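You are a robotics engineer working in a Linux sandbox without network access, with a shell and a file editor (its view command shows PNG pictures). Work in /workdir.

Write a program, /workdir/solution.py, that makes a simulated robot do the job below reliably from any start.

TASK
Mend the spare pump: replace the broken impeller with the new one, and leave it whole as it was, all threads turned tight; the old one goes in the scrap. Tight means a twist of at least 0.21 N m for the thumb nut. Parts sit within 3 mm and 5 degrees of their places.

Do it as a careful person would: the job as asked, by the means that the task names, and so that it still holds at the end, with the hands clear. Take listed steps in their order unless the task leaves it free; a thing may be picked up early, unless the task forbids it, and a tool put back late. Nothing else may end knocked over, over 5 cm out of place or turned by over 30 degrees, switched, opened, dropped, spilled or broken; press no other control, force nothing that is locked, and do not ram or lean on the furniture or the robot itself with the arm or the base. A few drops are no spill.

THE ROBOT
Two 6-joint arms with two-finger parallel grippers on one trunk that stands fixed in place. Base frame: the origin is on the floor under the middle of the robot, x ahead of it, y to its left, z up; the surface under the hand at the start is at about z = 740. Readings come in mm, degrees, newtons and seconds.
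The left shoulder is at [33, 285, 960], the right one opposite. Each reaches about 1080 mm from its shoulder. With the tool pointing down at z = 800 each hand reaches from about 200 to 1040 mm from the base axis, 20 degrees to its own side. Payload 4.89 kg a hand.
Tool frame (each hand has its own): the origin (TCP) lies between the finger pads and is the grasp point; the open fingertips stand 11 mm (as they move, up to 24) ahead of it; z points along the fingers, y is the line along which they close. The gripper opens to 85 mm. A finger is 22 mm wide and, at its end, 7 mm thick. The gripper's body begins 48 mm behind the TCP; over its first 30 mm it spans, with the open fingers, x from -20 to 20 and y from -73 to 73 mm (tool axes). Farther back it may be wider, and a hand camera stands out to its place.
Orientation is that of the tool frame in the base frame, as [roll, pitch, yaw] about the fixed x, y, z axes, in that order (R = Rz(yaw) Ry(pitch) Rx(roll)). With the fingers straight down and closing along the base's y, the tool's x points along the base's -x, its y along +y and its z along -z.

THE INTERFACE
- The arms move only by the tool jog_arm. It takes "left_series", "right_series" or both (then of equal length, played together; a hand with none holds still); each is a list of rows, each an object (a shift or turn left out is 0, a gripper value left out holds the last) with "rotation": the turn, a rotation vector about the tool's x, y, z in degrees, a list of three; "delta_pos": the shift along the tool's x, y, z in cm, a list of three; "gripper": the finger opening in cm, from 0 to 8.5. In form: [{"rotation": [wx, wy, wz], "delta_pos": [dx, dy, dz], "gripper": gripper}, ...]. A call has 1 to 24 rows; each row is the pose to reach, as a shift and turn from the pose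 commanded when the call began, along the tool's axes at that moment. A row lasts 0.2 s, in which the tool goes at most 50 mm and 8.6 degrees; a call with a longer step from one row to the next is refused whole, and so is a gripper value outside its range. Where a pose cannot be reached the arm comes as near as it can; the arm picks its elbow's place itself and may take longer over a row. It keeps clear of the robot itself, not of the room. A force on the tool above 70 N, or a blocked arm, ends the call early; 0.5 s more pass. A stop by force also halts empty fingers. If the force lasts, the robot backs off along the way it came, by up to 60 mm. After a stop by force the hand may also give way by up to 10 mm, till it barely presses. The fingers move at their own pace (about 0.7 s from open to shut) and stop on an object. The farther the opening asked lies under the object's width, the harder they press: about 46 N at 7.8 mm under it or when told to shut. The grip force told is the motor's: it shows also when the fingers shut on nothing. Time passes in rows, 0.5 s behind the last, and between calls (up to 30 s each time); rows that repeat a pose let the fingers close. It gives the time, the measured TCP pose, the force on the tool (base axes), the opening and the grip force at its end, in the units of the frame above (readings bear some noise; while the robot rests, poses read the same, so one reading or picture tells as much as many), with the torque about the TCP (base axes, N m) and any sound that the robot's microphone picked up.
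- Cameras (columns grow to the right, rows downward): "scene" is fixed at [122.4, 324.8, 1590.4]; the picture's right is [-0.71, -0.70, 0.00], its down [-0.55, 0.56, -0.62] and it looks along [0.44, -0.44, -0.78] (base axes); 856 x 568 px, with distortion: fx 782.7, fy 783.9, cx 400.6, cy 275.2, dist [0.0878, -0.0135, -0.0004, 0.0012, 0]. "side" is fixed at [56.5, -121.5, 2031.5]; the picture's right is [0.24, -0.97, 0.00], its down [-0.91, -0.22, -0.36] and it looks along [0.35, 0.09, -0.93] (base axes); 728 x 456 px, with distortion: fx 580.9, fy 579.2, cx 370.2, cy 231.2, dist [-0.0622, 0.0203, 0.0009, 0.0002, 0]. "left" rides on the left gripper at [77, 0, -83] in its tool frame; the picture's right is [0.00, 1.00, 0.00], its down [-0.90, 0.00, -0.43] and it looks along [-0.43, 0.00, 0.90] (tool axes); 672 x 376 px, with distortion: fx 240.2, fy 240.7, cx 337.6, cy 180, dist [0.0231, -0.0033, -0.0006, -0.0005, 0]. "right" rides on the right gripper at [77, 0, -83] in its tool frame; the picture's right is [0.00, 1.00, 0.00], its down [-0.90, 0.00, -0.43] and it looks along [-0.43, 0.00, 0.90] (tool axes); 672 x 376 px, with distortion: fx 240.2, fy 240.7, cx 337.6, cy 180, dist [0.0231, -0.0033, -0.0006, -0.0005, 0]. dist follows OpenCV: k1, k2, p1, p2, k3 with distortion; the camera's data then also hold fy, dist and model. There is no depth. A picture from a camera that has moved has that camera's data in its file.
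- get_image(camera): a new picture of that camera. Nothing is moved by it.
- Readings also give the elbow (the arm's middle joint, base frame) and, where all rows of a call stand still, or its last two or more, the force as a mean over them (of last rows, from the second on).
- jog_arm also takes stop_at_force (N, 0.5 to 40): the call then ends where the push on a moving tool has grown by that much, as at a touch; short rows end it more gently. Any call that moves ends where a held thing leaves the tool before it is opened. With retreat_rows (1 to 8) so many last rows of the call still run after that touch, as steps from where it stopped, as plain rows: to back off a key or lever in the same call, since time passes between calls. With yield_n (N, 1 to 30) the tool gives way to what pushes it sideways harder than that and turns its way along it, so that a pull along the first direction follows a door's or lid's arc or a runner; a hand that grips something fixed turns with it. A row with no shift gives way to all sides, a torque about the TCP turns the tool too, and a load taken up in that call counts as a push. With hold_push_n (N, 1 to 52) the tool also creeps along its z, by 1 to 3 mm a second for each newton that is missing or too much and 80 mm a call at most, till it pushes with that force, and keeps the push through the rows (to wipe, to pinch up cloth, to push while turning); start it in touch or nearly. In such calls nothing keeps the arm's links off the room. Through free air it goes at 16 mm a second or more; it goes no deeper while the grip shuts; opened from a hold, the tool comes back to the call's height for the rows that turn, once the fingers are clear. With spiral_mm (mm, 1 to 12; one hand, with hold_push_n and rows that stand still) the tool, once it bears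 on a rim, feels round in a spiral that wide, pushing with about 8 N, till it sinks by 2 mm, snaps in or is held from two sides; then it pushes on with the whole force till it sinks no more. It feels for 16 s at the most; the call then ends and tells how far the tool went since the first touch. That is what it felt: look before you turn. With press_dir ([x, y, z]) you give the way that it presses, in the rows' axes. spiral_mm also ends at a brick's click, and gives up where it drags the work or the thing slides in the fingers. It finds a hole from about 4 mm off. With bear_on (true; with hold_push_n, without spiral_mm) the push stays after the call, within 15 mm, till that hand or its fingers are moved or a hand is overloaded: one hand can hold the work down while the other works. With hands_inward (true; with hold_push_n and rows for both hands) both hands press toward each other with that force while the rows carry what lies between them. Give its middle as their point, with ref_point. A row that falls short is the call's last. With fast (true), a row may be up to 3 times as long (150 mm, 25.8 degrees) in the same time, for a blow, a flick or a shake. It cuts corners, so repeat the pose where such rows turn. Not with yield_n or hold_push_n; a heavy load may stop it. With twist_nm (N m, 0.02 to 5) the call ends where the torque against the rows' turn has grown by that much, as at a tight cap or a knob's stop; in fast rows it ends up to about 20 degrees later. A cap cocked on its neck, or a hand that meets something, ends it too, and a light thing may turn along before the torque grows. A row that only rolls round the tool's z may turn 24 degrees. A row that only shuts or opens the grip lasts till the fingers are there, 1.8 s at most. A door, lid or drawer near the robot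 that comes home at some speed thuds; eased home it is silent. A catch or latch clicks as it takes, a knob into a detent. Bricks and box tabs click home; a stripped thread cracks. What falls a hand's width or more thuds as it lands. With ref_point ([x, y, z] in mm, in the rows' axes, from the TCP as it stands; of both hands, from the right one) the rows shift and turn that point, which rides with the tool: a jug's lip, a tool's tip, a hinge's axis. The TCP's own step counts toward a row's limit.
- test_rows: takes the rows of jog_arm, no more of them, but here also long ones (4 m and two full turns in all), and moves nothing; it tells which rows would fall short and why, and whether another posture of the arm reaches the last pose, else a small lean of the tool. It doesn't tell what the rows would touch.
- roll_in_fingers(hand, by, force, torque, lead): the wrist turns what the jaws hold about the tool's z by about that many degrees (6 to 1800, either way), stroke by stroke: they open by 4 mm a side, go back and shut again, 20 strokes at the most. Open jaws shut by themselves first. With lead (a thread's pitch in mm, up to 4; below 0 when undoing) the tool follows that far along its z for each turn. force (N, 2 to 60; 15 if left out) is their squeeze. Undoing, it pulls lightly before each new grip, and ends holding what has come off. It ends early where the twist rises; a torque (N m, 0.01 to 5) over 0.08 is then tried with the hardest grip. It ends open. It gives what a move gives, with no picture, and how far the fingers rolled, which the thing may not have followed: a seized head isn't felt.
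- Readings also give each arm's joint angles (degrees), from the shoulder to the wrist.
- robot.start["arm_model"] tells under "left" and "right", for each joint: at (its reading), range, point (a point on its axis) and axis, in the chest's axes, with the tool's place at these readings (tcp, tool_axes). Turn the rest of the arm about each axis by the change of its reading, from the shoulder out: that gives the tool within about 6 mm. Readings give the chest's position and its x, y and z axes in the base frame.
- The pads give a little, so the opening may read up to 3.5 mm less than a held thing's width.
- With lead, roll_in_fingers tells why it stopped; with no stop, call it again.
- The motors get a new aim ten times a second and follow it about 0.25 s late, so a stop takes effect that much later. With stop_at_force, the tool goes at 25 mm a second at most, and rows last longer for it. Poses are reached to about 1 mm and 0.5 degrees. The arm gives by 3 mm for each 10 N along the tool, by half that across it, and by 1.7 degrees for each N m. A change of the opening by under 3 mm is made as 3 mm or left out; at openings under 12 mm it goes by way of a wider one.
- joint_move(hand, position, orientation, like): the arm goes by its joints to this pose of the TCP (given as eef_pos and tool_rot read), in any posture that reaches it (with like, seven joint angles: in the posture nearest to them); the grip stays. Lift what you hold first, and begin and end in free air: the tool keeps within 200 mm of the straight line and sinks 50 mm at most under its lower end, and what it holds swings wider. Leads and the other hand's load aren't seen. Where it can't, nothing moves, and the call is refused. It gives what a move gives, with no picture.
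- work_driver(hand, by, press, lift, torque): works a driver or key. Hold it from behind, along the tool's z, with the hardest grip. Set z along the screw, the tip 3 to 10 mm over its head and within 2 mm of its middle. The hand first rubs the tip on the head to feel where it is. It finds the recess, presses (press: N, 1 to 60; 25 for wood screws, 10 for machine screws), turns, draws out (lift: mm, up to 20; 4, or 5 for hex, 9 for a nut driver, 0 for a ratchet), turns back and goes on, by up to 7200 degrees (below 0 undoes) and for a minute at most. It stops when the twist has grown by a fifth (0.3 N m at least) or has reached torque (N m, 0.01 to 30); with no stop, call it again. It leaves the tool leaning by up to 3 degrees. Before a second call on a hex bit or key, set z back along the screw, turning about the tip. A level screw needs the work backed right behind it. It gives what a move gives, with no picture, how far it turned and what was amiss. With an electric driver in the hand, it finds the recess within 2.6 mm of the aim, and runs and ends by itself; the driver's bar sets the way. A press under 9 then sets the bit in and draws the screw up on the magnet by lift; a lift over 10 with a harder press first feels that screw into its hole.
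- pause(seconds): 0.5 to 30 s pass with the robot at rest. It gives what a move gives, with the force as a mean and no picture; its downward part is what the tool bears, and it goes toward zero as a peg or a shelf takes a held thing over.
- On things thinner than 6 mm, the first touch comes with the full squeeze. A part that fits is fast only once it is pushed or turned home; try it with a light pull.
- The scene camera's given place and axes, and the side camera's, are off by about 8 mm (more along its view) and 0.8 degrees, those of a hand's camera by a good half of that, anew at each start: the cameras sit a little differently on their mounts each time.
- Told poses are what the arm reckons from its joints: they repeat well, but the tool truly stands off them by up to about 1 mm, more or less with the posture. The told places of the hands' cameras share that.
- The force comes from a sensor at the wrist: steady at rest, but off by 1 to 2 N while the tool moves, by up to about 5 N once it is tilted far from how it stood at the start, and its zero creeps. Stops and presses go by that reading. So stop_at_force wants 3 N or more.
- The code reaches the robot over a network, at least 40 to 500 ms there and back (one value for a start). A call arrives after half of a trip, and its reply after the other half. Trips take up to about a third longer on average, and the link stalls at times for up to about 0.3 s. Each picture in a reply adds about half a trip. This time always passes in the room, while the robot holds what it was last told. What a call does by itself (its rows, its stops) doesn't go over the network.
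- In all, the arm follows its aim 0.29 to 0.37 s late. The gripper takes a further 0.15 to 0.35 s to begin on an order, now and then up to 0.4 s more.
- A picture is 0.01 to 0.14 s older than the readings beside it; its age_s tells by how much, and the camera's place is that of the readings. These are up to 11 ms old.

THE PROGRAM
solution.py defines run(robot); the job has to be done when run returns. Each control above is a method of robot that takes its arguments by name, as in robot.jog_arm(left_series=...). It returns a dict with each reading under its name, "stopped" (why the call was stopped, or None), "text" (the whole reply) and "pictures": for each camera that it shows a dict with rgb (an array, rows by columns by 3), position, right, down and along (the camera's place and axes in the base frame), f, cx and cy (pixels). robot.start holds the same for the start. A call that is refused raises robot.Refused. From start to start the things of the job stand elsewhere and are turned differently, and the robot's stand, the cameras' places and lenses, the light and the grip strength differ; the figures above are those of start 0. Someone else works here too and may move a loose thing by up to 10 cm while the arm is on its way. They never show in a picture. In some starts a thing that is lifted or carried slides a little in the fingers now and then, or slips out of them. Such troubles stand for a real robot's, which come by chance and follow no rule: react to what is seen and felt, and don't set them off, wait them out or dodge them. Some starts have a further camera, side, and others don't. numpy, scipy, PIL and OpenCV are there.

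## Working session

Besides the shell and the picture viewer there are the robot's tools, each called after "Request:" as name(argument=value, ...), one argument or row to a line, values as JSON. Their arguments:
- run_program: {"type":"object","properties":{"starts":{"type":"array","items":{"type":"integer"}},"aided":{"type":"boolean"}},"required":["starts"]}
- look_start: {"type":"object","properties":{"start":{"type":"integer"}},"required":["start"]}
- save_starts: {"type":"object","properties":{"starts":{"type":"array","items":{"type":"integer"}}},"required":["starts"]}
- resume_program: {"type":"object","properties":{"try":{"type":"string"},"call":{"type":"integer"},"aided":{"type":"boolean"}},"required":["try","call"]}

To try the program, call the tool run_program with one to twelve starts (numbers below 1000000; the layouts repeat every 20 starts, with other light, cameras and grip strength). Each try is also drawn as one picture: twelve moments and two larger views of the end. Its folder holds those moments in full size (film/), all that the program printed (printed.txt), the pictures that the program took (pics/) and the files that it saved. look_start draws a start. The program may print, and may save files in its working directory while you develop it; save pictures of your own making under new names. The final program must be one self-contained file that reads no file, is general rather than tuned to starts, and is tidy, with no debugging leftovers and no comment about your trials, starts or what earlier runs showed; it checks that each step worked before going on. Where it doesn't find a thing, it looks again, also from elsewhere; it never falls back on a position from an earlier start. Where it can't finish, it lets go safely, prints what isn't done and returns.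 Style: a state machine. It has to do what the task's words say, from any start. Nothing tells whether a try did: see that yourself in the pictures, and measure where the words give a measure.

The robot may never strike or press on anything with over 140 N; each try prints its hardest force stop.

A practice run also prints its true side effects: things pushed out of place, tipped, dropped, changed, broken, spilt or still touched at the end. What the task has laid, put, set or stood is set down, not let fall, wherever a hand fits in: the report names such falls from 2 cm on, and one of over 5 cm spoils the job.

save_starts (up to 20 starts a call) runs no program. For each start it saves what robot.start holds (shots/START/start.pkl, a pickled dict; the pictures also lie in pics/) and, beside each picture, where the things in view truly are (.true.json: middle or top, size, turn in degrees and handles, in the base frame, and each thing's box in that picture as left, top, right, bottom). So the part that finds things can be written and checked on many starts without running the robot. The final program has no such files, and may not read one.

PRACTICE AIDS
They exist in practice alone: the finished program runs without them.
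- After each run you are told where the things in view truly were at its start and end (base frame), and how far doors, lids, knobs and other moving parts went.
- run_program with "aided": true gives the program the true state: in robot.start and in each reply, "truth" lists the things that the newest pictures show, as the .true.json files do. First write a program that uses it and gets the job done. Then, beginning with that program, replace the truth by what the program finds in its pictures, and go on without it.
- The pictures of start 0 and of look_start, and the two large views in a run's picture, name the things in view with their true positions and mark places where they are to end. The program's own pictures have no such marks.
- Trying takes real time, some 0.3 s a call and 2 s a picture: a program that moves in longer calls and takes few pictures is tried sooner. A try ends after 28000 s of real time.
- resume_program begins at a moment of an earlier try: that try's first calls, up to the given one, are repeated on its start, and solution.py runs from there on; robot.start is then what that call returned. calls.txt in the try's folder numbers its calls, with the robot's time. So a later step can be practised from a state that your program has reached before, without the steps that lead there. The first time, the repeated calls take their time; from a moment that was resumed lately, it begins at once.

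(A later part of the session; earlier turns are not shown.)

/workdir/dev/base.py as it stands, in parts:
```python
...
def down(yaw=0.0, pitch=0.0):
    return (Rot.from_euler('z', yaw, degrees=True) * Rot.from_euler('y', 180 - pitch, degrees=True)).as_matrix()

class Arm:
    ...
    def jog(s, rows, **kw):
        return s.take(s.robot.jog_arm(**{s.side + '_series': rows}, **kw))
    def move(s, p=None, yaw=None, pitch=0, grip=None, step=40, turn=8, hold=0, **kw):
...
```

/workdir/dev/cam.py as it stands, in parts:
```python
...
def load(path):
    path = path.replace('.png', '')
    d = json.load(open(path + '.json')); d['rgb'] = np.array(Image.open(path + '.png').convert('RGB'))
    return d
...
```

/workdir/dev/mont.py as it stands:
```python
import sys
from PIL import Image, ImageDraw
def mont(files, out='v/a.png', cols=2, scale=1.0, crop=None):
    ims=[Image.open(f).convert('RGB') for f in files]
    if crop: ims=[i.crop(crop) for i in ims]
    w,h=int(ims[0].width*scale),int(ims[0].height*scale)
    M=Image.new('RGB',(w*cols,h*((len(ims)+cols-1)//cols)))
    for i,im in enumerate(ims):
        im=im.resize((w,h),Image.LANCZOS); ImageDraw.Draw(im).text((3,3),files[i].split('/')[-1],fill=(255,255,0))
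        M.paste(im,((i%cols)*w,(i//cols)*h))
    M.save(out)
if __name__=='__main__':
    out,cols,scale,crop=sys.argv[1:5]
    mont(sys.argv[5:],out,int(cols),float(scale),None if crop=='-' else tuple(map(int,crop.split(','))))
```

```bash
cd /workdir; cut -c1-200 runs/014_start0/printed.txt | sed 's/array//g' | head -42
```

```text
 t 452.0 p [519.9  10.2 939.8] rot [-180.0, 0.1] yaw 90.3 F [ 0.  -0.1  0.2] T [ 0.    0.02 -0.01] w 84.7 g 0.0  ['taken']
-10 39.2 [-0.02  0.03 -0.02] [ 0.1 -0.1  0.9] -90.0
-5 39.5 [ 0.03  0.09 -0.01] [ 0.6 -0.4  1. ] -90.0
0 39.9 [-0.04  0.09 -0.04] [ 0.3 -0.1  0.6] -90.0
5 39.5 [ 0.09 -0.04 -0.02] [ 0.  -1.   0.7] -90.0
10 39.2 [ 0.08 -0.03 -0.01] [-0.3 -0.4  0.9] -90.0
15 38.5 [ 0.01  0.05 -0.02] [ 0.3 -0.1  0.5] -90.0
20 37.1 [ 0.07 -0.11  0.01] [-1.3 -0.4  1.8] -91.0
25 37.1 [ 0.1   0.01 -0.06] [ 0.  -0.5  0.4] -89.0
30 38.5 [-0.13  0.   -0.04] [0.  0.7 1.7] -89.0
35 39.2 [0.15 0.2  0.02] [ 0.2 -0.6  1. ] -89.0
cover (0, 0, 0) err [-0.2  0.6] yaw -90.0 -> z 910.6 F [ 0.2 -0.9  0. ] T [0.14 0.01 0.01] w 38.5
cover (1, 0, 0) err [1.2 0. ] yaw -90.0 -> z 910.1 F [ 0.5 -0.5  1.1] T [ 0.    0.08 -0.01] w 38.5
cover (-1, 0, 0) err [-0.5  0.2] yaw -90.0 -> z 909.8 F [ 0.3 -0.7  1.3] T [0.08 0.01 0.05] w 38.5
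cover (1.7, 0, 0) err [1.3 0.5] yaw -90.0 -> z 923.5 F [-0.7  0.4 -0.3] T [-0.02  0.13  0.07] w 38.5
cover (-1.7, 0, 0) err [-1.4 -0.5] yaw -91.0 -> z 928.5 F [ 0.8 -0.5  0.8] T [0.04 0.06 0.  ] w 38.5
cover (0, 1, 0) err [-1.1  1. ] yaw -91.0 -> z 927.8 F [-0.5 -0.5  2.1] T [0.03 0.03 0.05] w 38.1
cover (0, 1.7, 0) err [0.2 1.6] yaw -98.0 -> z 929.0 F [-0.4 -0.6  1.5] T [ 0.08 -0.05 -0.01] w 37.1
cover (0, 0, 1) err [-0.1 -1. ] yaw -97.0 -> z 928.9 F [-0.2  0.1  1.3] T [ 0.09  0.02 -0.01] w 37.1
cover (0, 0, -1) err [0.1 0.1] yaw -99.0 -> z 929.1 F [ 0.6 -1.   0.8] T [0.14 0.08 0.  ] w 37.1
cover (0, 0, 2) err [ 0.1 -0.2] yaw -96.0 -> z 929.0 F [ 0.2 -1.1  1.7] T [ 0.16 -0.01  0.  ] w 37.1
cover (2.5, 1, 0) err [2.1 1.8] yaw -98.0 -> z 929.2 F [ 1.  -0.5  1.8] T [ 0.08  0.12 -0.03] w 37.1
   spiral t 655.0 p [522.3  12.2 928.9] rot [180.0, -0.3] yaw 14.4 F [-1.4  0.1  7.2] T [-0.31  0.1  -0.11] w 37.1 g 46.2  ['the left tool went since the first touch: [0.3, 1.5, -0.1]']
     (([522.,  12., 910.]), -99.0, 0)
cover (0, 0, 0) err [0.  0.1] yaw -98.0 -> z 928.6 F [-0.2 -0.1  1.1] T [-0.02  0.03 -0.01] w 36.8
strainer (0, 0, 0) err [-0.2  0.1] yaw -89.0 -> z 934.8 F [ 0.4 -0.6  1.7] T [0.03 0.04 0.01] w 56.0
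strainer (1, 0, 0) err [ 1.  -0.4] yaw -89.0 -> z 934.3 F [0.7 0.  0.9] T [-0.02  0.09  0.  ] w 56.0
strainer (-1, 0, 0) err [-1.2  0.2] yaw -89.0 -> z 934.4 F [ 0.2 -0.1  0.5] T [-0.01  0.03  0.01] w 56.0
strainer (1.7, 0, 0) err [ 2.1 -0.2] yaw -89.0 -> z 934.2 F [-0.4  0.2  0.8] T [-0.04 -0.06  0.01] w 56.0
strainer (0, 1.7, 0) err [-0.3  1.9] yaw -89.0 -> z 934.4 F [-0.2 -0.1  0.8] T [-0.05  0.    0.  ] w 56.0
strainer (0, 0, 1) err [-0.8  0.6] yaw -88.0 -> z 934.4 F [ 0.3 -0.6  1.4] T [0.09 0.03 0.01] w 56.0
strainer (0, 0, -1) err [-0.7 -0.4] yaw -91.0 -> z 934.2 F [ 0.4 -0.3  0.6] T [0.03 0.06 0.  ] w 56.0
strainer (0, 0, 2) err [-0.7 -0.6] yaw -88.0 -> z 934.0 F [ 0.  -0.1  0.9] T [-0.01 -0.03 -0.01] w 56.0
strainer (2.5, 1, 0) err [2.8 1.1] yaw -90.0 -> z 934.3 F [0.1 0.  0.4] T [-0.04  0.03 -0.01] w 56.0
   spiral t 766.6 p [524.3  10.7 933.6] rot [-179.8, 0.2] yaw -0.2 F [-0.2  1.5  8.2] T [ 0.25 -0.03 -0.05] w 56.0 g 45.4  ['the left tool went since the first touch: [1.5, -0.4, -0.7]']
     (([524.,  10., 916.]), -90.0, 1)
touch t 773.5 p [519.7   9.9 933.6] rot [-179.8, 0.2] yaw 0.4 F [-0.4  0.2  1.5] T [-0.05 -0.02 -0.03] w 56.0 g 45.2 stopped in row 4 (left hand): the force on the tool changed by as much as was asked
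nut (0, 0, 0) err [ 0.1 -0.3] yaw 89.0 -> z 934.7 F [-0.1 -1.5 27.1] T [ 0.01  0.07 -0.01] w 27.6
nut (1, 0, 0) err [1.1 0. ] yaw 89.0 -> z 935.1 F [ 0.1 -0.6 -0.4] T [ 0.08  0.03 -0.01] w 27.6
nut (-1, 0, 0) err [-0.1  0. ] yaw 88.0 -> z 935.4 F [ 0.1 -0.1  0.1] T [0.   0.02 0.  ] w 27.6
nut (2, 0, 0) err [ 1.8 -0.2] yaw 88.0 -> z 935.4 F [ 0.6 -1.1 -0.1] T [0.15 0.1  0.01] w 27.6
nut (-2, 0, 0) err [-0.8 -0.5] yaw 89.0 -> z 935.0 F [ 0.8 -0.1  0.1] T [0.01 0.12 0.01] w 27.6
```

```bash
cd /workdir; cat > dev/e12.py <<'EOF'
def run(robot):
    L = Arm(robot, 'left'); Rr = Arm(robot, 'right')
    L.move([520, 10, 1000], 0, hold=2); p0 = L.p.copy(); y0 = L.yaw
    def rep(tag, cmd): print(tag, np.round(cmd, 1), 'meas', (L.p - p0).round(1), 'err', (L.p - p0 - cmd).round(1), L.r['left_tool_rot'][:2], '%.1f' % L.yaw)
    cmd = np.zeros(3)
    def step(tag, d, n=1, **kw):
        nonlocal cmd
        d = np.array(d, float); cmd = cmd + d
        L.jog([dict(delta_pos=list(down(0).T @ d / 10 * (i + 1) / n)) for i in range(n)], **kw); rep(tag, cmd)
    for i in range(3): step('still', [0, 0, 0])
    for i in range(7): step('x', [.3, 0, 0])
    for i in range(7): step('-x', [-.3, 0, 0])
    for i in range(5): step('y', [0, .4, 0])
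    for i in range(5): step('-y', [0, -.4, 0])
    for i in range(5): step('down', [0, 0, -4], 2)
    for i in range(2): step('up', [0, 0, 10], 2)
    for i in range(5): step('down', [0, 0, -4], 2, stop_at_force=4)
    for i in range(3): step('still', [0, 0, 0], 3)
EOF
cat dev/base.py dev/e12.py > solution.py
```

```text
(no output)
```

Request:
run_program(
  starts=[0],
  aided=true,
)

```text
start 0: the program ran to its end; ended at 50 s after 43 calls; force stops 0; side effects: none; picture: runs/015_start0/film.png
truly, at the start (base frame, mm): new impeller middle [575.0, 165.0, 754.0], turned 178.0 degrees; pump cover middle [520.0, 10.0, 890.0], turned -90.0 degrees; intake strainer middle [520.0, 10.0, 897.0], turned -90.0 degrees; thumb nut middle [520.0, 66.0, 907.0], turned -90.0 degrees; thumb nut middle [520.0, -46.0, 907.0], turned -90.0 degrees; scrap top [525.0, -182.0, 744.0], turned -107.0 degrees; scrap tray middle [525.0, -182.0, 752.0], turned -107.0 degrees; red two-by-two brick middle [541.0, -299.0, 752.0], turned 91.0 degrees; black round brick middle [536.0, -354.0, 752.0], turned 87.0 degrees; white two-by-two building plate middle [426.0, -303.0, 745.0], turned 91.0 degrees; yellow two-by-ten building plate middle [483.0, -367.0, 745.0], turned -88.0 degrees; black round brick middle [425.0, -361.0, 752.0], turned 85.0 degrees; leaflet middle [760.0, -80.0, 873.0], turned -89.0 degrees; green two-by-four brick middle [368.0, -318.0, 752.0], turned -89.0 degrees; black two-by-two brick middle [543.0, -405.0, 752.0], turned 92.0 degrees; blue two-by-two sloped brick middle [425.0, -419.0, 752.0], turned -89.0 degrees
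truly, at the end (base frame, mm): new impeller middle [575.0, 165.0, 754.0], turned 178.0 degrees; pump cover middle [520.0, 10.0, 890.0], turned -90.0 degrees; intake strainer middle [520.0, 10.0, 897.0], turned -90.0 degrees; thumb nut middle [520.0, 66.0, 907.0], turned -90.0 degrees; thumb nut middle [520.0, -46.0, 907.0], turned -90.0 degrees; scrap top [525.0, -182.0, 744.0], turned -107.0 degrees; leaflet middle [760.0, -80.0, 873.0], turned -89.0 degrees; scrap tray middle [525.0, -182.0, 752.0], turned -107.0 degrees; red two-by-two brick middle [541.0, -299.0, 752.0], turned 91.0 degrees; black round brick middle [536.0, -354.0, 752.0], turned 87.0 degrees; white two-by-two building plate middle [426.0, -303.0, 745.0], turned 91.0 degrees; yellow two-by-ten building plate middle [483.0, -367.0, 745.0], turned -88.0 degrees; black round brick middle [425.0, -361.0, 752.0], turned 85.0 degrees; green two-by-four brick middle [368.0, -318.0, 752.0], turned -89.0 degrees; black two-by-two brick middle [543.0, -405.0, 752.0], turned 92.0 degrees; blue two-by-two sloped brick middle [425.0, -419.0, 752.0], turned -89.0 degrees

-x [1.5 0.  0. ] meas [2.1 0.3 0. ] err [0.6 0.3 0. ] [-180.0, 0.0] 0.0
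-x [1.2 0.  0. ] meas [ 1.5 -0.1 -0.3] err [ 0.3 -0.1 -0.3] [-180.0, 0.0] 0.0
-x [0.9 0.  0. ] meas [ 1.6  0.  -0.2] err [ 0.7  0.  -0.2] [-180.0, 0.0] 0.0
-x [0.6 0.  0. ] meas [ 1.6  0.  -0.2] err [ 1.   0.  -0.2] [-180.0, 0.0] 0.0
-x [0.3 0.  0. ] meas [ 1.6  0.  -0.2] err [ 1.3  0.  -0.2] [-180.0, 0.0] 0.0
-x [-0.  0.  0.] meas [ 0.  -0.1 -0.1] err [ 0.  -0.1 -0.1] [-180.0, 0.0] 0.0
y [-0.   0.4  0. ] meas [0.6 0.5 0. ] err [0.6 0.1 0. ] [-180.0, 0.0] 0.0
y [-0.   0.8  0. ] meas [ 0.6  0.5 -0.1] err [ 0.6 -0.3 -0.1] [-180.0, 0.0] 0.0
y [-0.   1.2  0. ] meas [ 0.   1.2 -0.1] err [ 0.   0.  -0.1] [-180.0, 0.0] 0.0
y [-0.   1.6  0. ] meas [-0.1  1.2 -0.2] err [-0.1 -0.4 -0.2] [-180.0, 0.0] 0.0
y [-0.  2.  0.] meas [0.8 1.9 0. ] err [ 0.8 -0.1  0. ] [-180.0, 0.0] 0.0
-y [-0.   1.6  0. ] meas [0.7 1.8 0. ] err [0.7 0.2 0. ] [-180.0, 0.0] 0.0
-y [-0.   1.2  0. ] meas [-0.3  1.  -0.1] err [-0.3 -0.2 -0.1] [-180.0, 0.0] 0.0
-y [-0.   0.8  0. ] meas [-0.3  1.  -0.1] err [-0.3  0.2 -0.1] [-180.0, 0.0] 0.0
-y [-0.   0.4  0. ] meas [ 0.3  0.5 -0.2] err [ 0.3  0.1 -0.2] [-180.0, 0.0] 0.0
-y [-0.  0.  0.] meas [ 0.3  0.6 -0.1] err [ 0.3  0.6 -0.1] [-180.0, 0.0] 0.0
down [-0.  0. -4.] meas [-0.1 -0.2 -4.5] err [-0.1 -0.2 -0.5] [-180.0, 0.0] 0.0
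down [-0.  0. -8.] meas [-0.2 -0.2 -7.7] err [-0.2 -0.2  0.3] [-180.0, 0.0] 0.0
down [ -0.   0. -12.] meas [ -0.2   0.1 -12.2] err [-0.2  0.1 -0.2] [-180.0, 0.0] 0.0
down [ -0.   0. -16.] meas [  0.1  -0.1 -16.3] err [ 0.1 -0.1 -0.3] [-180.0, 0.0] 0.0
down [ -0.   0. -20.] meas [ -0.1  -0.3 -20.2] err [-0.1 -0.3 -0.2] [-180.0, 0.0] 0.0
up [ -0.   0. -10.] meas [ -0.1  -0.3 -10.5] err [-0.1 -0.3 -0.5] [-180.0, 0.0] 0.0
up [-0.  0.  0.] meas [-0.3 -0.2 -0.2] err [-0.3 -0.2 -0.2] [-180.0, 0.0] 0.0
down [-0.  0. -4.] meas [ 0.1 -0.3 -4.1] err [ 0.1 -0.3 -0.1] [-180.0, 0.0] 0.0
down [-0.  0. -8.] meas [ 0.6  0.4 -8.1] err [ 0.6  0.4 -0.1] [-180.0, 0.0] 0.0
down [ -0.   0. -12.] meas [  0.5   0.5 -12. ] err [0.5 0.5 0. ] [-180.0, 0.0] 0.0
down [ -0.   0. -16.] meas [  0.7   0.4 -15.9] err [0.7 0.4 0.1] [-180.0, 0.0] 0.0
down [ -0.   0. -20.] meas [  0.6   0.4 -20.5] err [ 0.6  0.4 -0.5] [-180.0, 0.0] 0.0
still [ -0.   0. -20.] meas [  0.6   0.4 -20.5] err [ 0.6  0.4 -0.5] [-180.0, 0.0] 0.0
still [ -0.   0. -20.] meas [  0.6   0.4 -20.4] err [ 0.6  0.4 -0.4] [-180.0, 0.0] 0.0
still [ -0.   0. -20.] meas [  0.6   0.4 -20.4] err [ 0.6  0.4 -0.4] [-180.0, 0.0] 0.0
```

```bash
cd /workdir; head -24 runs/015_start0/printed.txt
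```

```text
still [0. 0. 0.] meas [-0.1 -0.1 -0.1] err [-0.1 -0.1 -0.1] [-180.0, 0.0] 0.0
still [0. 0. 0.] meas [-0.1 -0.1 -0.1] err [-0.1 -0.1 -0.1] [-180.0, 0.0] 0.0
still [0. 0. 0.] meas [-0.1 -0.1 -0.1] err [-0.1 -0.1 -0.1] [-180.0, 0.0] 0.0
x [0.3 0.  0. ] meas [-0.1 -0.1 -0.1] err [-0.4 -0.1 -0.1] [-180.0, 0.0] 0.0
x [0.6 0.  0. ] meas [ 1.3  0.  -0.2] err [ 0.7  0.  -0.2] [-180.0, 0.0] 0.0
x [0.9 0.  0. ] meas [ 1.3 -0.1 -0.1] err [ 0.4 -0.1 -0.1] [-180.0, 0.0] 0.0
x [1.2 0.  0. ] meas [ 1.3 -0.1 -0.2] err [ 0.1 -0.1 -0.2] [-180.0, 0.0] 0.0
x [1.5 0.  0. ] meas [ 1.3 -0.1 -0.2] err [-0.2 -0.1 -0.2] [-180.0, 0.0] 0.0
x [1.8 0.  0. ] meas [ 1.3 -0.1 -0.2] err [-0.5 -0.1 -0.2] [-180.0, 0.0] 0.0
x [2.1 0.  0. ] meas [ 2.7 -0.2 -0.3] err [ 0.6 -0.2 -0.3] [-180.0, 0.0] 0.0
-x [1.8 0.  0. ] meas [ 2.6 -0.2 -0.2] err [ 0.8 -0.2 -0.2] [-180.0, 0.0] 0.0
-x [1.5 0.  0. ] meas [2.1 0.3 0. ] err [0.6 0.3 0. ] [-180.0, 0.0] 0.0
-x [1.2 0.  0. ] meas [ 1.5 -0.1 -0.3] err [ 0.3 -0.1 -0.3] [-180.0, 0.0] 0.0
-x [0.9 0.  0. ] meas [ 1.6  0.  -0.2] err [ 0.7  0.  -0.2] [-180.0, 0.0] 0.0
-x [0.6 0.  0. ] meas [ 1.6  0.  -0.2] err [ 1.   0.  -0.2] [-180.0, 0.0] 0.0
-x [0.3 0.  0. ] meas [ 1.6  0.  -0.2] err [ 1.3  0.  -0.2] [-180.0, 0.0] 0.0
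-x [-0.  0.  0.] meas [ 0.  -0.1 -0.1] err [ 0.  -0.1 -0.1] [-180.0, 0.0] 0.0
y [-0.   0.4  0. ] meas [0.6 0.5 0. ] err [0.6 0.1 0. ] [-180.0, 0.0] 0.0
y [-0.   0.8  0. ] meas [ 0.6  0.5 -0.1] err [ 0.6 -0.3 -0.1] [-180.0, 0.0] 0.0
y [-0.   1.2  0. ] meas [ 0.   1.2 -0.1] err [ 0.   0.  -0.1] [-180.0, 0.0] 0.0
y [-0.   1.6  0. ] meas [-0.1  1.2 -0.2] err [-0.1 -0.4 -0.2] [-180.0, 0.0] 0.0
y [-0.  2.  0.] meas [0.8 1.9 0. ] err [ 0.8 -0.1  0. ] [-180.0, 0.0] 0.0
-y [-0.   1.6  0. ] meas [0.7 1.8 0. ] err [0.7 0.2 0. ] [-180.0, 0.0] 0.0
-y [-0.   1.2  0. ] meas [-0.3  1.  -0.1] err [-0.3 -0.2 -0.1] [-180.0, 0.0] 0.0
```

```bash
cd /workdir; mkdir -p src; cat > src/10_geometry.py <<'EOF'
import cv2
import numpy as np
from scipy.spatial.transform import Rotation


# ---------------------------------------------------------------- geometry

def frame(place=(0, 0, 0), turn=np.eye(3)):
    pose = np.eye(4)
    pose[:3, :3], pose[:3, 3] = turn, place
    return pose


def spin(x=0.0, y=0.0, z=0.0):
    return Rotation.from_rotvec([x, y, z], degrees=True).as_matrix()


def upright(place, yaw=0.0):
    return frame(place, spin(z=yaw))


def nudged(pose, step):
    """The pose shifted by step[:3] and turned about its own origin by step[3:]."""
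    return frame(pose[:3, 3] + step[:3], spin(*step[3:]) @ pose[:3, :3])


def carry(pose, points):
    return np.asarray(points, float) @ pose[:3, :3].T + pose[:3, 3]


def yaw_of(pose):
    return np.degrees(np.arctan2(-pose[0, 1], pose[1, 1]))


def tilt_of(pose):
    return np.degrees(np.arccos(np.clip(pose[2, 2], -1, 1)))


def wrap(angle, period=360.0):
    return (angle + period / 2) % period - period / 2


def ring(radius, z, count=24, centre=(0, 0)):
    a = np.linspace(0, 2 * np.pi, count, endpoint=False)
    return np.c_[centre[0] + radius * np.cos(a), centre[1] + radius * np.sin(a), np.full(count, float(z))]


def box(xs, ys, zs):
    return np.array([[x, y, z] for x in xs for y in ys for z in zs], float)


norm, inv = np.linalg.norm, np.linalg.inv
EOF
cat > dev/look1.py <<'EOF'
import sys, pickle; sys.path.insert(0,'dev')
exec(open('src/10_geometry.py').read())
from cam import *
st=pickle.load(open('shots/0/start.pkl','rb'))
def campose(c): return frame(c['position'], np.array([c['right'],c['down'],c['along']]).T)
tool=frame(st['left_eef_pos'],Rotation.from_euler('xyz',st['left_tool_rot'],degrees=True).as_matrix())
M=inv(tool)@campose(st['pictures']['left']); print(M.round(4))
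for s in range(20):
    st=pickle.load(open(f'shots/{s}/start.pkl','rb')); c=st['pictures']['left']
    tool=frame(st['left_eef_pos'],Rotation.from_euler('xyz',st['left_tool_rot'],degrees=True).as_matrix())
    M=inv(tool)@campose(c)
    tr={t['name']:t for t in json.load(open(f'shots/{s}/pics/000_left.true.json'))['things']}
    for k in ('scene','right'): tr.update({t['name']:t for t in json.load(open(f'shots/{s}/pics/000_{k}.true.json'))['things']})
    p=np.array(tr['pump cover']['centre'])
    print(s, M[:3,3].round(1), M[:3,2].round(3), c['rgb'].shape[:2], c['f'], st['left_eef_pos'], st['right_eef_pos'], p[:2], 'imp', (tr['new impeller']['centre']-p)[:2], 'tray', (tr['scrap tray']['centre']-p)[:2])
EOF
python3 dev/look1.py; python3 dev/mont.py v/a.png 4 0.75 - shots/{0..19}/pics/000_left.png
```

```text
[[ 6.000e-04 -9.029e-01 -4.298e-01  7.610e+01]
 [ 1.000e+00  1.400e-03 -1.500e-03  1.000e-01]
 [ 1.900e-03 -4.298e-01  9.029e-01 -8.220e+01]
 [ 0.000e+00  0.000e+00  0.000e+00  1.000e+00]]
0 [ 76.1   0.1 -82.2] [-0.43  -0.001  0.903] (376, 672) 240.2 [527.8, 188.7, 1161.1] [517.9, -214.8, 1097.0] [520.  10.] imp [ 55. 155.] tray [   5. -192.]
1 [ 76.6   0.4 -82.2] [-0.43  -0.     0.903] (376, 672) 240.2 [525.9, 194.2, 1163.7] [599.0, -307.6, 1085.1] [420.  10.] imp [131. 165.] tray [  42. -196.]
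2 [ 76.5   0.6 -82.3] [-0.431 -0.001  0.902] (376, 672) 240.2 [517.4, 215.4, 1132.1] [523.7, -199.4, 1088.5] [420.  10.] imp [-109.  178.] tray [  64. -200.]
3 [ 76.5   0.1 -82.4] [-0.431  0.001  0.903] (376, 672) 240.2 [518.7, 211.8, 1165.7] [537.7, -159.0, 1165.4] [420.  10.] imp [ 63. 187.] tray [ -40. -209.]Traceback (most recent call last):
  File "/workdir/dev/look1.py", line 15, in <module>
    print(s, M[:3,3].round(1), M[:3,2].round(3), c['rgb'].shape[:2], c['f'], st['left_eef_pos'], st['right_eef_pos'], p[:2], 'imp', (tr['new impeller']['centre']-p)[:2], 'tray', (tr['scrap tray']['centre']-p)[:2])
                                                                                                                                                                                   ~~^^^^^^^^^^^^^^
KeyError: 'scrap tray'
```

View /workdir/v/a.png

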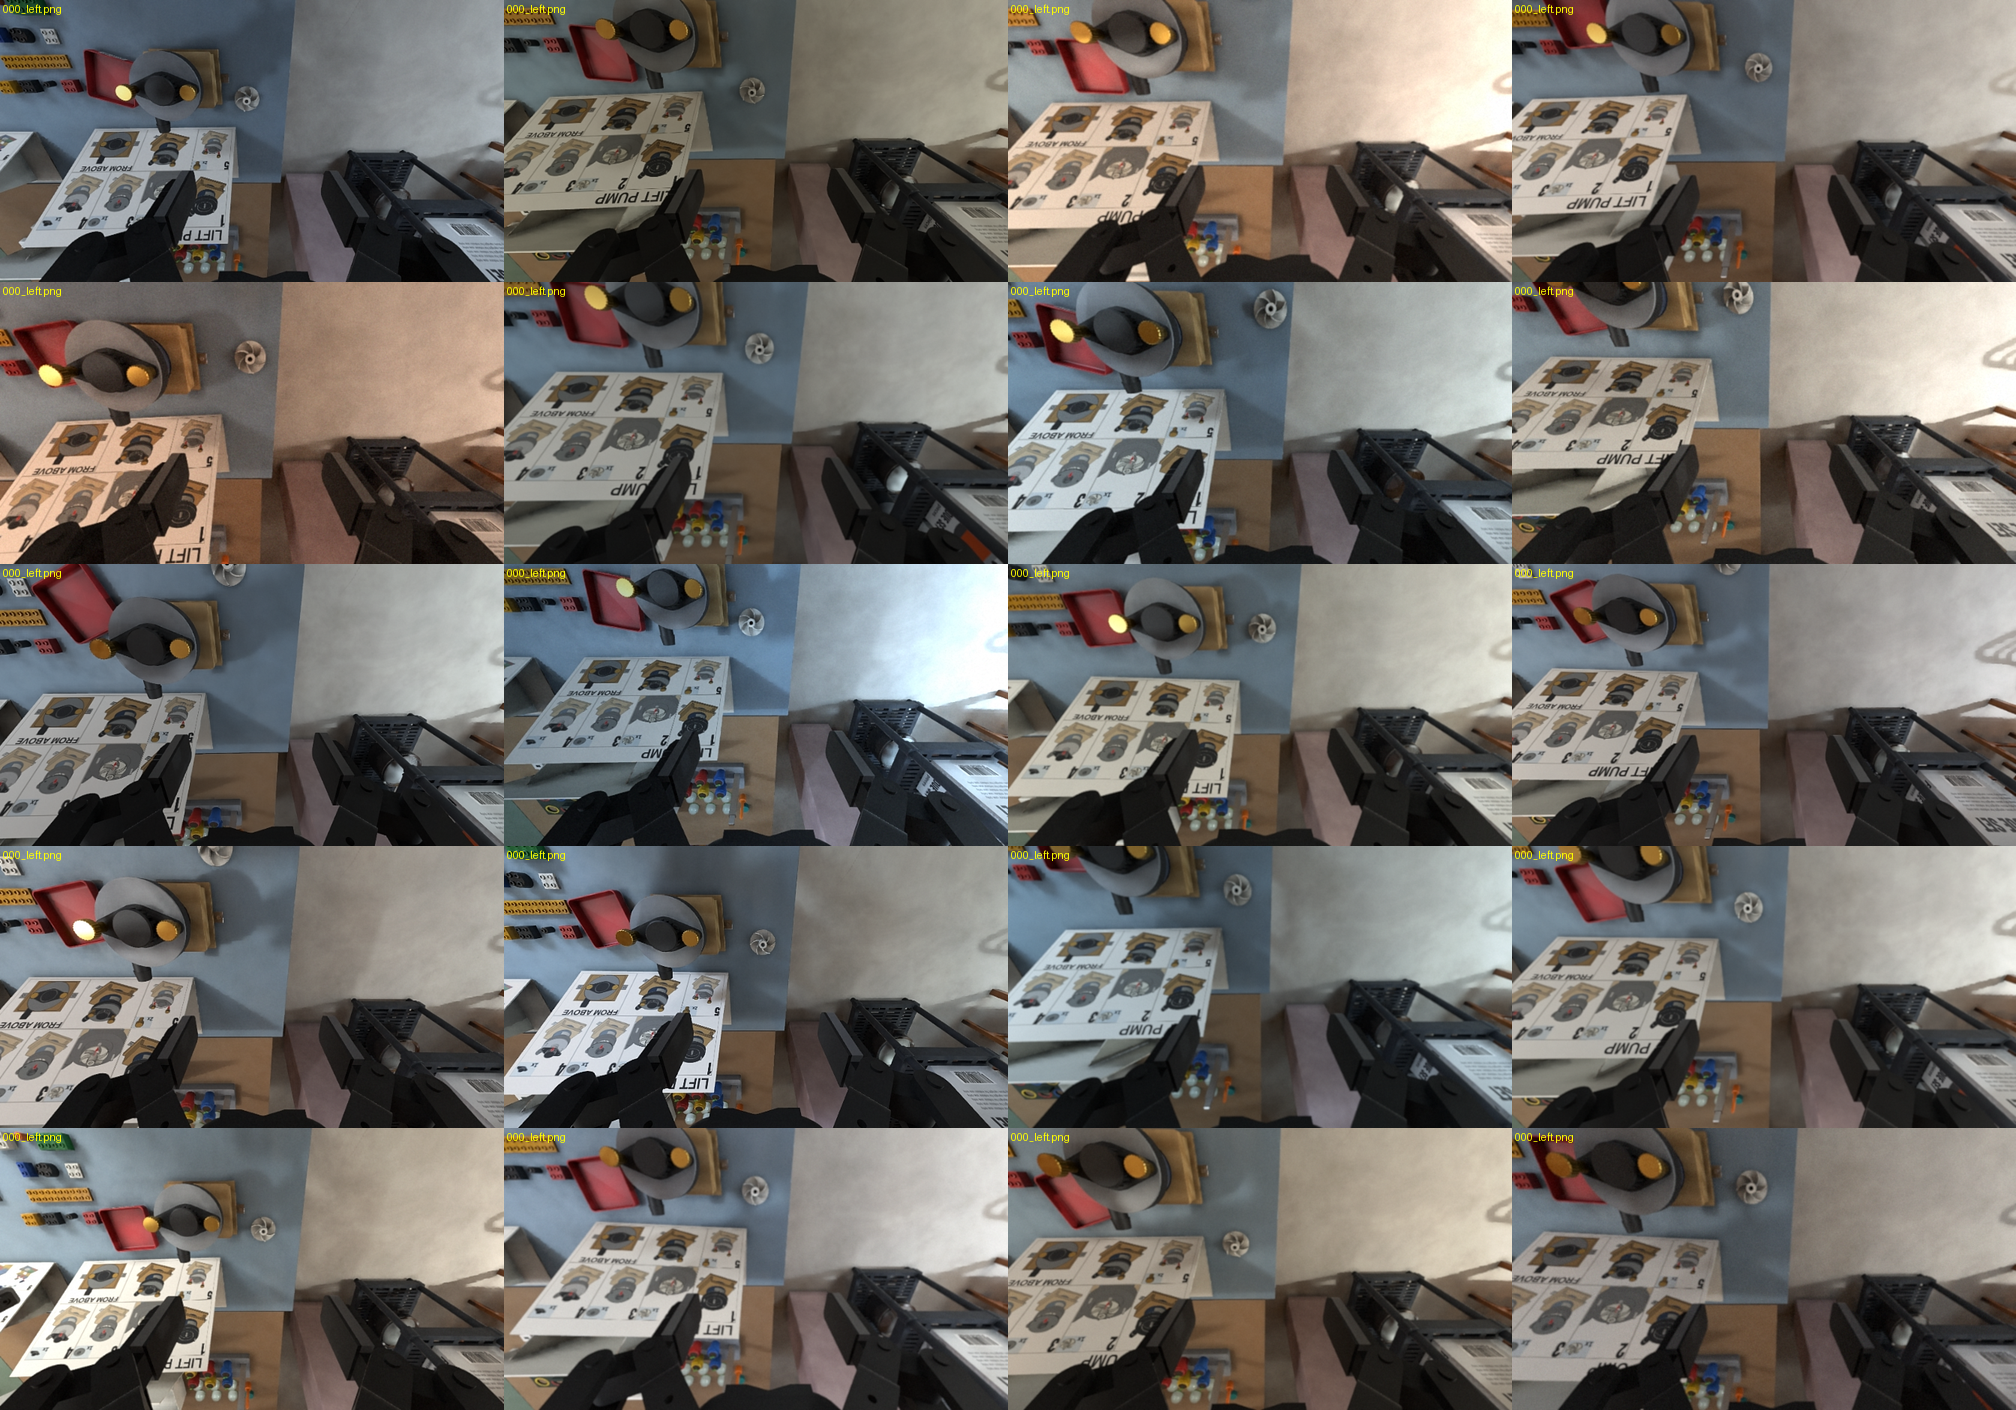

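```bash
cd /workdir; cat > src/20_vision.py <<'EOF'


# ---------------------------------------------------------------- pictures

def finger_blocks(opening):
    """Convex blocks, in the tool frame, that enclose the fingers at this opening."""
    half = opening / 2
    tip = 24.5 - 13 * (opening / 85) ** 2.3
    blocks = [box((-20, 38), (-40, 40), (-75, -52))]
    for side in (1, -1):
        blocks.append(box((-11.5, 11.5), (side * half, side * (half + 9)), (tip - 40, tip)))
        blocks.append(np.r_[box((-17, 17), (side * (half + 1), side * (half + 27)), (tip - 56, tip - 33)),
                            box((-20, 20), (side * 8, side * (half * 0.45 + 56)), (-75, -62))])
    return blocks


class View:
    """A picture of the hand camera, with the camera's corrected pose and the fingers masked."""

    def __init__(self, picture, tool, opening, mount):
        self.told = frame(picture['position'], np.array([picture['right'], picture['down'], picture['along']]).T)
        self.focal = np.array([picture['f'], picture.get('fy', picture['f'])])
        self.middle = np.array([picture['cx'], picture['cy']])
        self.dist = np.array(picture.get('dist', [0.0] * 5), float)
        self.tool, self.opening = tool, opening
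        self.rgb = np.asarray(picture['rgb'], np.float32)
        self.tone = cv2.GaussianBlur(np.sqrt(self.rgb + 12), (0, 0), 0.7)
        slope = np.hypot(*np.gradient(self.tone, axis=(0, 1)))
        self.grain = float(np.percentile(norm(slope, axis=2), 35)) + 0.008
        self.correct(mount)

    def correct(self, mount):
        self.camera = self.told @ mount
        self.clear = np.ones(self.rgb.shape[:2], np.float32)
        for block in finger_blocks(self.opening):
            self.paint(self.clear, carry(self.tool, block), 0)
        self.clear[:2] = self.clear[-2:] = self.clear[:, :2] = self.clear[:, -2:] = 0

    def project(self, points, camera=None):
        q = carry(inv(self.camera if camera is None else camera), points)
        xy = np.clip(q[..., :2] / np.maximum(q[..., 2:], 1.0), -2.2, 2.2)
        x, y = xy[..., 0], xy[..., 1]
        k1, k2, p1, p2, k3 = self.dist
        r2 = np.minimum(x * x + y * y, 3.0)
        gain = 1 + r2 * (k1 + r2 * (k2 + r2 * k3))
        bent = np.stack([x * gain + 2 * p1 * x * y + p2 * (r2 + 2 * x * x),
                         y * gain + 2 * p2 * x * y + p1 * (r2 + 2 * y * y)], -1)
        return bent * self.focal + self.middle

    def rays(self, pixels):
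        matrix = np.array([[self.focal[0], 0, self.middle[0]], [0, self.focal[1], self.middle[1]], [0, 0, 1]])
        xy = cv2.undistortPoints(np.asarray(pixels, float).reshape(-1, 1, 2), matrix, self.dist)[:, 0]
        rays = np.c_[xy, np.ones(len(xy))] @ self.camera[:3, :3].T
        return rays / norm(rays, axis=1, keepdims=True)

    def paint(self, image, points, value):
        """Fills the outline of a convex body."""
        hull = cv2.convexHull(np.round(self.project(points) * 16).astype(np.int32))
        cv2.fillConvexPoly(image, hull, value, shift=4)

    @staticmethod
    def sample(image, pixels):
        pixels = np.asarray(pixels, np.float32)
        flat = pixels.reshape(len(pixels), -1, 2)
        values = cv2.remap(image, flat[..., 0], flat[..., 1], cv2.INTER_LINEAR)
        return values.reshape(pixels.shape[:-1] + image.shape[2:])

    def sees(self, points):
        return self.sample(self.clear, self.project(points)) > 0.99

    def colour(self, points):
        """The median colour at those of the points that are in view."""
        points = points[self.sees(points)]
        return np.median(self.sample(self.rgb, self.project(points)), 0) + 1 if len(points) else np.full(3, np.nan)


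# ---------------------------------------------------------------- edge models

class Shape:
    """Sample points on the level edges of a part, and the cylinders that may hide them.

    The part's frame has its origin in the middle of its foot. Each edge tops a wall; where that wall
    faces the camera, the outline lies `drop` lower, or is left out if drop is None."""

    def __init__(self):
        self.points, self.normals, self.drops, self.solids = np.zeros((0, 3)), np.zeros((0, 3)), np.zeros(0), []

    def edge(self, points, normals, drop):
        self.points, self.normals = np.r_[self.points, points], np.r_[self.normals, normals]
        self.drops = np.r_[self.drops, np.full(len(points), np.nan if drop is None else drop)]
        return self

    def circle(self, radius, z, count, drop=0.0, centre=(0, 0)):
        return self.edge(ring(radius, z, count, centre), ring(1, 0, count), drop)

    def solid(self, radius, low, high, centre=(0, 0)):
        self.solids.append((np.array(centre, float), radius, low, high))
        return self

    def add(self, other, offset):
        self.edge(other.points + offset, other.normals, 0.0)
        self.drops[-len(other.drops):] = other.drops
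        self.solids += [(c + offset[:2], r, low + offset[2], high + offset[2]) for c, r, low, high in other.solids]
        return self

    def outline(self, view, pose):
        """The edge points that this view can see, and their tangents, in the part's frame."""
        eye = carry(inv(pose), view.camera[:3, 3])
        sight = eye - self.points
        facing = np.sum(sight * self.normals, 1) > 0.04 * norm(sight, axis=1)
        points = self.points - np.outer(np.where(facing, np.nan_to_num(self.drops), 0), [0, 0, 1])
        keep = ~(facing & np.isnan(self.drops)) & view.sees(carry(pose, points))
        sight = eye - points
        rise = np.maximum(sight[:, 2], 1e-6)
        for centre, radius, low, high in self.solids:
            off = points[:, :2] - centre
            first, last = np.maximum((low - points[:, 2]) / rise, 0), (high - points[:, 2]) / rise
            nearest = np.clip(-np.sum(off * sight[:, :2], 1) / (np.sum(sight[:, :2] ** 2, 1) + 1e-9), first, last)
            keep &= (last < first + 1e-4) | (norm(off + nearest[:, None] * sight[:, :2], axis=1) > radius - 0.3)
        return points[keep], np.cross([0, 0, 1], self.normals[keep])


class Match:
    """The edges that a view shows near a shape's outline."""

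    def __init__(self, view, shape, pose, reach):
        self.view = view
        self.points, tangents = shape.outline(view, pose)
        self.share = len(self.points) / len(shape.points)
        if not len(self.points):
            self.pixels = self.across = np.zeros((0, 2))
            self.weight = self.offset = np.zeros(0)
            return
        pixels = view.project(carry(pose, self.points))
        along = view.project(carry(pose, self.points + 0.2 * tangents)) - pixels
        along /= norm(along, axis=1, keepdims=True) + 1e-9
        self.across = along[:, ::-1] * [1, -1]
        steps = np.arange(-reach - 1, reach + 1.01, 0.5)
        spots = pixels[:, None] + steps[:, None] * self.across[:, None]
        lines = [view.sample(view.tone, spots + side * along[:, None]) for side in (-1, 0, 1)]
        profile = sum(lines) / 3
        slope = norm(profile[:, 2:] - profile[:, :-2], axis=2)
        skew = norm(lines[2] - lines[0], axis=2)[:, 1:-1] / 2
        before, here, after = slope[:, :-2], slope[:, 1:-1], slope[:, 2:]
        steps = steps[2:-2]
        good = (here >= before) & (here > after) & (skew[:, 1:-1] < 0.5 * here)
        good &= view.sample(view.clear, spots[:, 2:-2]) > 0.99
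        strength = good * here ** 2 / (here ** 2 + (3 * view.grain) ** 2)
        best = np.argmax(strength * here ** 0.3 * np.exp(-0.5 * (steps / (0.7 * reach)) ** 2), 1)
        a, b, c = (v[np.arange(len(best)), best] for v in (before, here, after))
        self.offset = steps[best] + 0.25 * np.clip((a - c) / np.minimum(a - 2 * b + c, -1e-9), -1, 1)
        self.weight = strength[np.arange(len(best)), best]
        self.pixels = pixels + self.offset[:, None] * self.across

    def errors(self, pose, camera=None):
        return np.sum((self.view.project(carry(pose, self.points), camera) - self.pixels) * self.across, 1)

    def quality(self):
        """The share of the visible outline that the picture bears out."""
        return float(np.sum(self.weight * np.exp(-0.5 * (self.offset / 0.9) ** 2)) / max(len(self.weight), 12))


def robust_fit(errors, weight, start, leeway, scale):
    """Gauss-Newton steps on pixel errors; leeway is each unknown's prior spread about zero (0 fixes it)."""
    x, free = np.array(start, float), np.flatnonzero(leeway)
    for _ in range(3):
        e = errors(x)
        slopes = np.array([(errors(x + 0.01 * np.eye(len(x))[i]) - e) / 0.01 for i in free]).T
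        w = weight / (1 + (e / scale) ** 2) ** 2
        prior = 1 / np.asarray(leeway, float)[free] ** 2
        x[free] -= np.linalg.solve(slopes.T @ (w[:, None] * slopes) + np.diag(prior), slopes.T @ (w * e) + prior * x[free])
    return x


def refine(views, shape, pose, leeway, reaches=(4, 3, 2, 1.5), held=False):
    """Fits a shape's pose to the views' edges and returns it with its quality. A held pose is in the tool frame."""
    bases = [view.tool if held else np.eye(4) for view in views]
    x = np.zeros(6)
    for reach in reaches:
        matches = [Match(view, shape, base @ nudged(pose, x), reach) for view, base in zip(views, bases)]
        weight = np.concatenate([m.weight for m in matches])
        x = robust_fit(lambda v: np.concatenate([m.errors(base @ nudged(pose, v)) for m, base in zip(matches, bases)]),
                       weight, x, leeway, 0.6 * reach)
    pose = nudged(pose, x)
    return pose, float(np.mean([Match(view, shape, base @ pose, 2).quality() for view, base in zip(views, bases)]))


def plan_view(view, image, centre, half, z, cell):
    """The image as seen from straight above on the plane at height z; rows run along x, columns along y."""
    steps = np.arange(-half, half + cell / 2, cell)
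    x, y = np.meshgrid(centre[0] + steps, centre[1] + steps, indexing='ij')
    return view.sample(image, view.project(np.stack([x, y, np.full_like(x, z)], -1)))


def scan(view, shape, foot, centre, reach, yaws=(0,), count=4):
    """The likeliest poses of an upright shape, with its foot at this height, within reach of centre."""
    size = norm(shape.points[:, :2], axis=1).max()
    cell = float(np.clip(norm(view.camera[:3, 3] - [*centre[:2], foot]) / view.focal[0], 0.8, 2.0))
    rim, span = int(size / cell) + 2, int(reach / cell)
    half = (rim + span) * cell
    votes = np.zeros((len(yaws), 2 * span + 1, 2 * span + 1), np.float32)
    for z in np.unique(shape.points[:, 2]):
        clear = cv2.erode(plan_view(view, view.clear, centre, half, foot + z, cell), np.ones((3, 3))) > 0.99
        gx, gy = np.gradient(plan_view(view, view.tone, centre, half, foot + z, cell), axis=(0, 1))
        power = np.sum(gx * gx + gy * gy, 2) + (4 * view.grain) ** 2
        field = np.dstack([np.sum(gx * gx - gy * gy, 2), np.sum(2 * gx * gy, 2)]) * (clear / power)[..., None]
        field = cv2.GaussianBlur(field.astype(np.float32), (0, 0), 0.9)
        level = shape.points[:, 2] == z
        for i, yaw in enumerate(yaws):
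            cells = np.round(shape.points[level] @ spin(z=yaw).T / cell).astype(int) + rim
            angles = 2 * (np.arctan2(shape.normals[level, 1], shape.normals[level, 0]) + np.radians(yaw))
            stencil = np.zeros((2 * rim + 1, 2 * rim + 1, 2), np.float32)
            np.add.at(stencil, (cells[:, 0], cells[:, 1]), np.c_[np.cos(angles), np.sin(angles)])
            votes[i] += cv2.matchTemplate(field, stencil, cv2.TM_CCORR)
    best = votes.max(0)
    peaks = np.argwhere(best == cv2.dilate(best, np.ones((9, 9))))
    peaks = sorted(peaks, key=lambda p: -best[tuple(p)])[:count]
    return [upright([centre[0] + (i - span) * cell, centre[1] + (j - span) * cell, foot], yaws[votes[:, i, j].argmax()])
            for i, j in peaks]
EOF
cat > dev/vt.py <<'EOF'
import sys, json, pickle, glob, time
sys.path.insert(0, '/workdir/dev')
from PIL import Image
from cam import load
for f in ('10_geometry', '20_vision'): exec(open(f'/workdir/src/{f}.py').read())
NOM = np.array([[6e-4, -.9029, -.4298, 76.1], [1, 1.4e-3, -1.5e-3, .1], [1.9e-3, -.4298, .9029, -82.2], [0, 0, 0, 1]])
def old_view(path, opening, mount=np.eye(4)):
    c = load(path)
    told = frame(c['position'], np.array([c['right'], c['down'], c['along']]).T)
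    return View(c, told @ inv(NOM), opening, mount)
def draw(view, items, zoom=3, half=None, size=None, label='', gain=True):
    im = view.rgb.copy()
    if gain: im = 255 * (im / 255) ** 0.7
    im = cv2.resize(im.clip(0, 255).astype(np.uint8), None, fx=zoom, fy=zoom, interpolation=cv2.INTER_CUBIC)
    cs, _ = cv2.findContours(cv2.resize((view.clear < .5).astype(np.uint8), None, fx=zoom, fy=zoom, interpolation=cv2.INTER_NEAREST), cv2.RETR_LIST, cv2.CHAIN_APPROX_NONE)
    cv2.drawContours(im, cs, -1, (255, 0, 255), 1)
    mid = None
    for shape, pose in items:
        m = Match(view, shape, pose, 2)
        if not len(m.points): continue
        px = view.project(carry(pose, m.points))
        if mid is None: mid = (px.max(0) + px.min(0)) / 2; ext = (px.max(0) - px.min(0)).max() / 2
        for p, w, o in zip(px, m.weight, m.offset):
            q = w * np.exp(-.5 * (o / .9) ** 2)
            cv2.circle(im, tuple(np.round((p + .5) * zoom - .5).astype(int)), 1, (0, 255, 0) if q > .5 else (255, 0, 0), -1)
    if size:
        if mid is None: mid, ext = np.array([336, 188]), 150
        h = int((half or ext + 12) * zoom); im = cv2.getRectSubPix(im, (2 * h, 2 * h), tuple(float(a) for a in mid * zoom)); im = cv2.resize(im, (size, size), interpolation=cv2.INTER_AREA if 2 * h > size else cv2.INTER_CUBIC)
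    cv2.putText(im, label, (3, 13), 0, .45, (255, 255, 0), 1)
    return im
def sheet(ims, cols, out='/workdir/v/a.png'):
    while len(ims) % cols: ims.append(np.zeros_like(ims[0]))
    Image.fromarray(np.vstack([np.hstack(ims[i:i + cols]) for i in range(0, len(ims), cols)])).save(out)
EOF
cat > src/30_parts.py <<'EOF'


# ---------------------------------------------------------------- the pump's parts

STUD = 56.0


def flange(shape, z, drop, boss=33.0, ear=11.0):
    """Adds the strainer's flange: two ears joined to a round boss by straight sides."""
    lean = np.arcsin((boss - ear) / STUD)
    for sx in (1, -1):
        for sy in (1, -1):
            tips = np.linspace(lean, np.pi / 2, 5, endpoint=False) + 0.12
            arcs = np.r_[np.linspace(0.08, lean, 3, endpoint=False), np.full(12, lean), tips]
            normals = np.c_[sx * np.cos(arcs), sy * np.sin(arcs), 0 * arcs]
            out = np.r_[np.zeros(3), np.linspace(0, 1, 12), np.ones(5)]
            points = normals * (boss + out * (ear - boss))[:, None] + np.outer(out, [0, sy * STUD, 0]) + [0, 0, z]
            shape.edge(points, normals, drop)
    return shape
EOF
cat > dev/t1.py <<'EOF'
from vt import *
exec(open('src/30_parts.py').read())
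def pump(rim=68, boss=33, ear=11, cap=28, nut=13.6):
    s = Shape().circle(rim, 885, 72, None).circle(cap, 909, 36, None).solid(cap, 890, 909)
    flange(s, 890, 5, boss, ear)
    for y in (STUD, -STUD): s.circle(nut, 924, 24, None, (0, y)).solid(14, 912, 924, (0, y)).solid(7.5, 890, 912, (0, y))
    s.points[:, 2] -= 740; s.solids = [(c, r, a - 740, b - 740) for c, r, a, b in s.solids]
    return s
S = pump()
views = [old_view(f'runs/002_start0/pics/{n}_left.png', 85) for n in ('003', '006', '008', '011', '013', '030')]
poses = []
for v in views:
    t = time.time()
    c = scan(v, S, 740, (500, 0), 120, np.arange(-90, 90, 6), 2); t1 = time.time()
    p, q = refine([v], S, c[0], [5, 5, 5, 0, 0, 5], (5, 4, 3, 2, 1.5)); poses.append(p)
    print(c[0][:3, 3], yaw_of(c[0]), '->', p[:3, 3].round(2), round(yaw_of(p), 2), round(q, 2), round(v.grain, 3), t1 - t, time.time() - t1)
def calibrate(views, S, poses, pose):
    x = np.zeros(12); leeway = [6, 6, 6, 1, 1, 1, 20, 20, 3, 0, 0, 10]
    for reach in (2, 2, 1.5, 1.5):
        ms = [Match(v, S, p, reach) for v, p in zip(views, poses)]
        w = np.concatenate([m.weight for m in ms])
        err = lambda x: np.concatenate([m.errors(nudged(pose, x[6:]), m.view.told @ nudged(np.eye(4), x[:6])) for m in ms])
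        if not x.any(): x = robust_fit(err, w, x, leeway, 30)
        x = robust_fit(err, w, x, leeway, 1)
        for v in views: v.correct(nudged(np.eye(4), x[:6]))
        poses = [nudged(pose, x[6:])] * len(views)
    e = err(x); print('rms', np.sqrt(np.average(np.minimum(e ** 2, 1), weights=w)))
    return x, poses[0]
x, P = calibrate(views, S, poses, upright([520, 10, 740])); print(x.round(2))
sheet([draw(v, [(S, P)], size=640, label='%.2f' % Match(v, S, P, 2).quality()) for v in views], 3)
EOF
python3 dev/t1.py
```

```text
[522.27091096  14.84727397 740.        ] -0.0 -> [523.65  14.27 734.85] 0.23 0.83 0.077 0.2598576545715332 0.008444786071777344
[521.08613883  12.6516833  740.        ] -0.0 -> [523.95  14.14 735.46] 0.1 0.79 0.075 0.3878772258758545 0.008472442626953125
[519.82015519  12.38759699 740.        ] -0.0 -> [524.01  13.95 735.52] -0.01 0.72 0.073 0.47378015518188477 0.008456707000732422
[516.50577454  11.00384969 740.        ] -0.0 -> [515.65  13.61 735.2 ] 0.0 0.78 0.073 0.4047989845275879 0.008857488632202148
[516.72041498   6.96683957 740.        ] -0.0 -> [514.38   8.15 735.41] -0.15 0.8 0.074 0.4014158248901367 0.009208440780639648
[520.54033779  13.69355853 740.        ] -0.0 -> [526.83  14.27 738.36] 0.29 0.7 0.109 0.40171146392822266 0.008131980895996094
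rms 0.43708830850465297
[-3.76 -2.44 -6.03 -0.27 -0.18  0.1   0.08 -0.3   0.14  0.    0.   -0.09]
```

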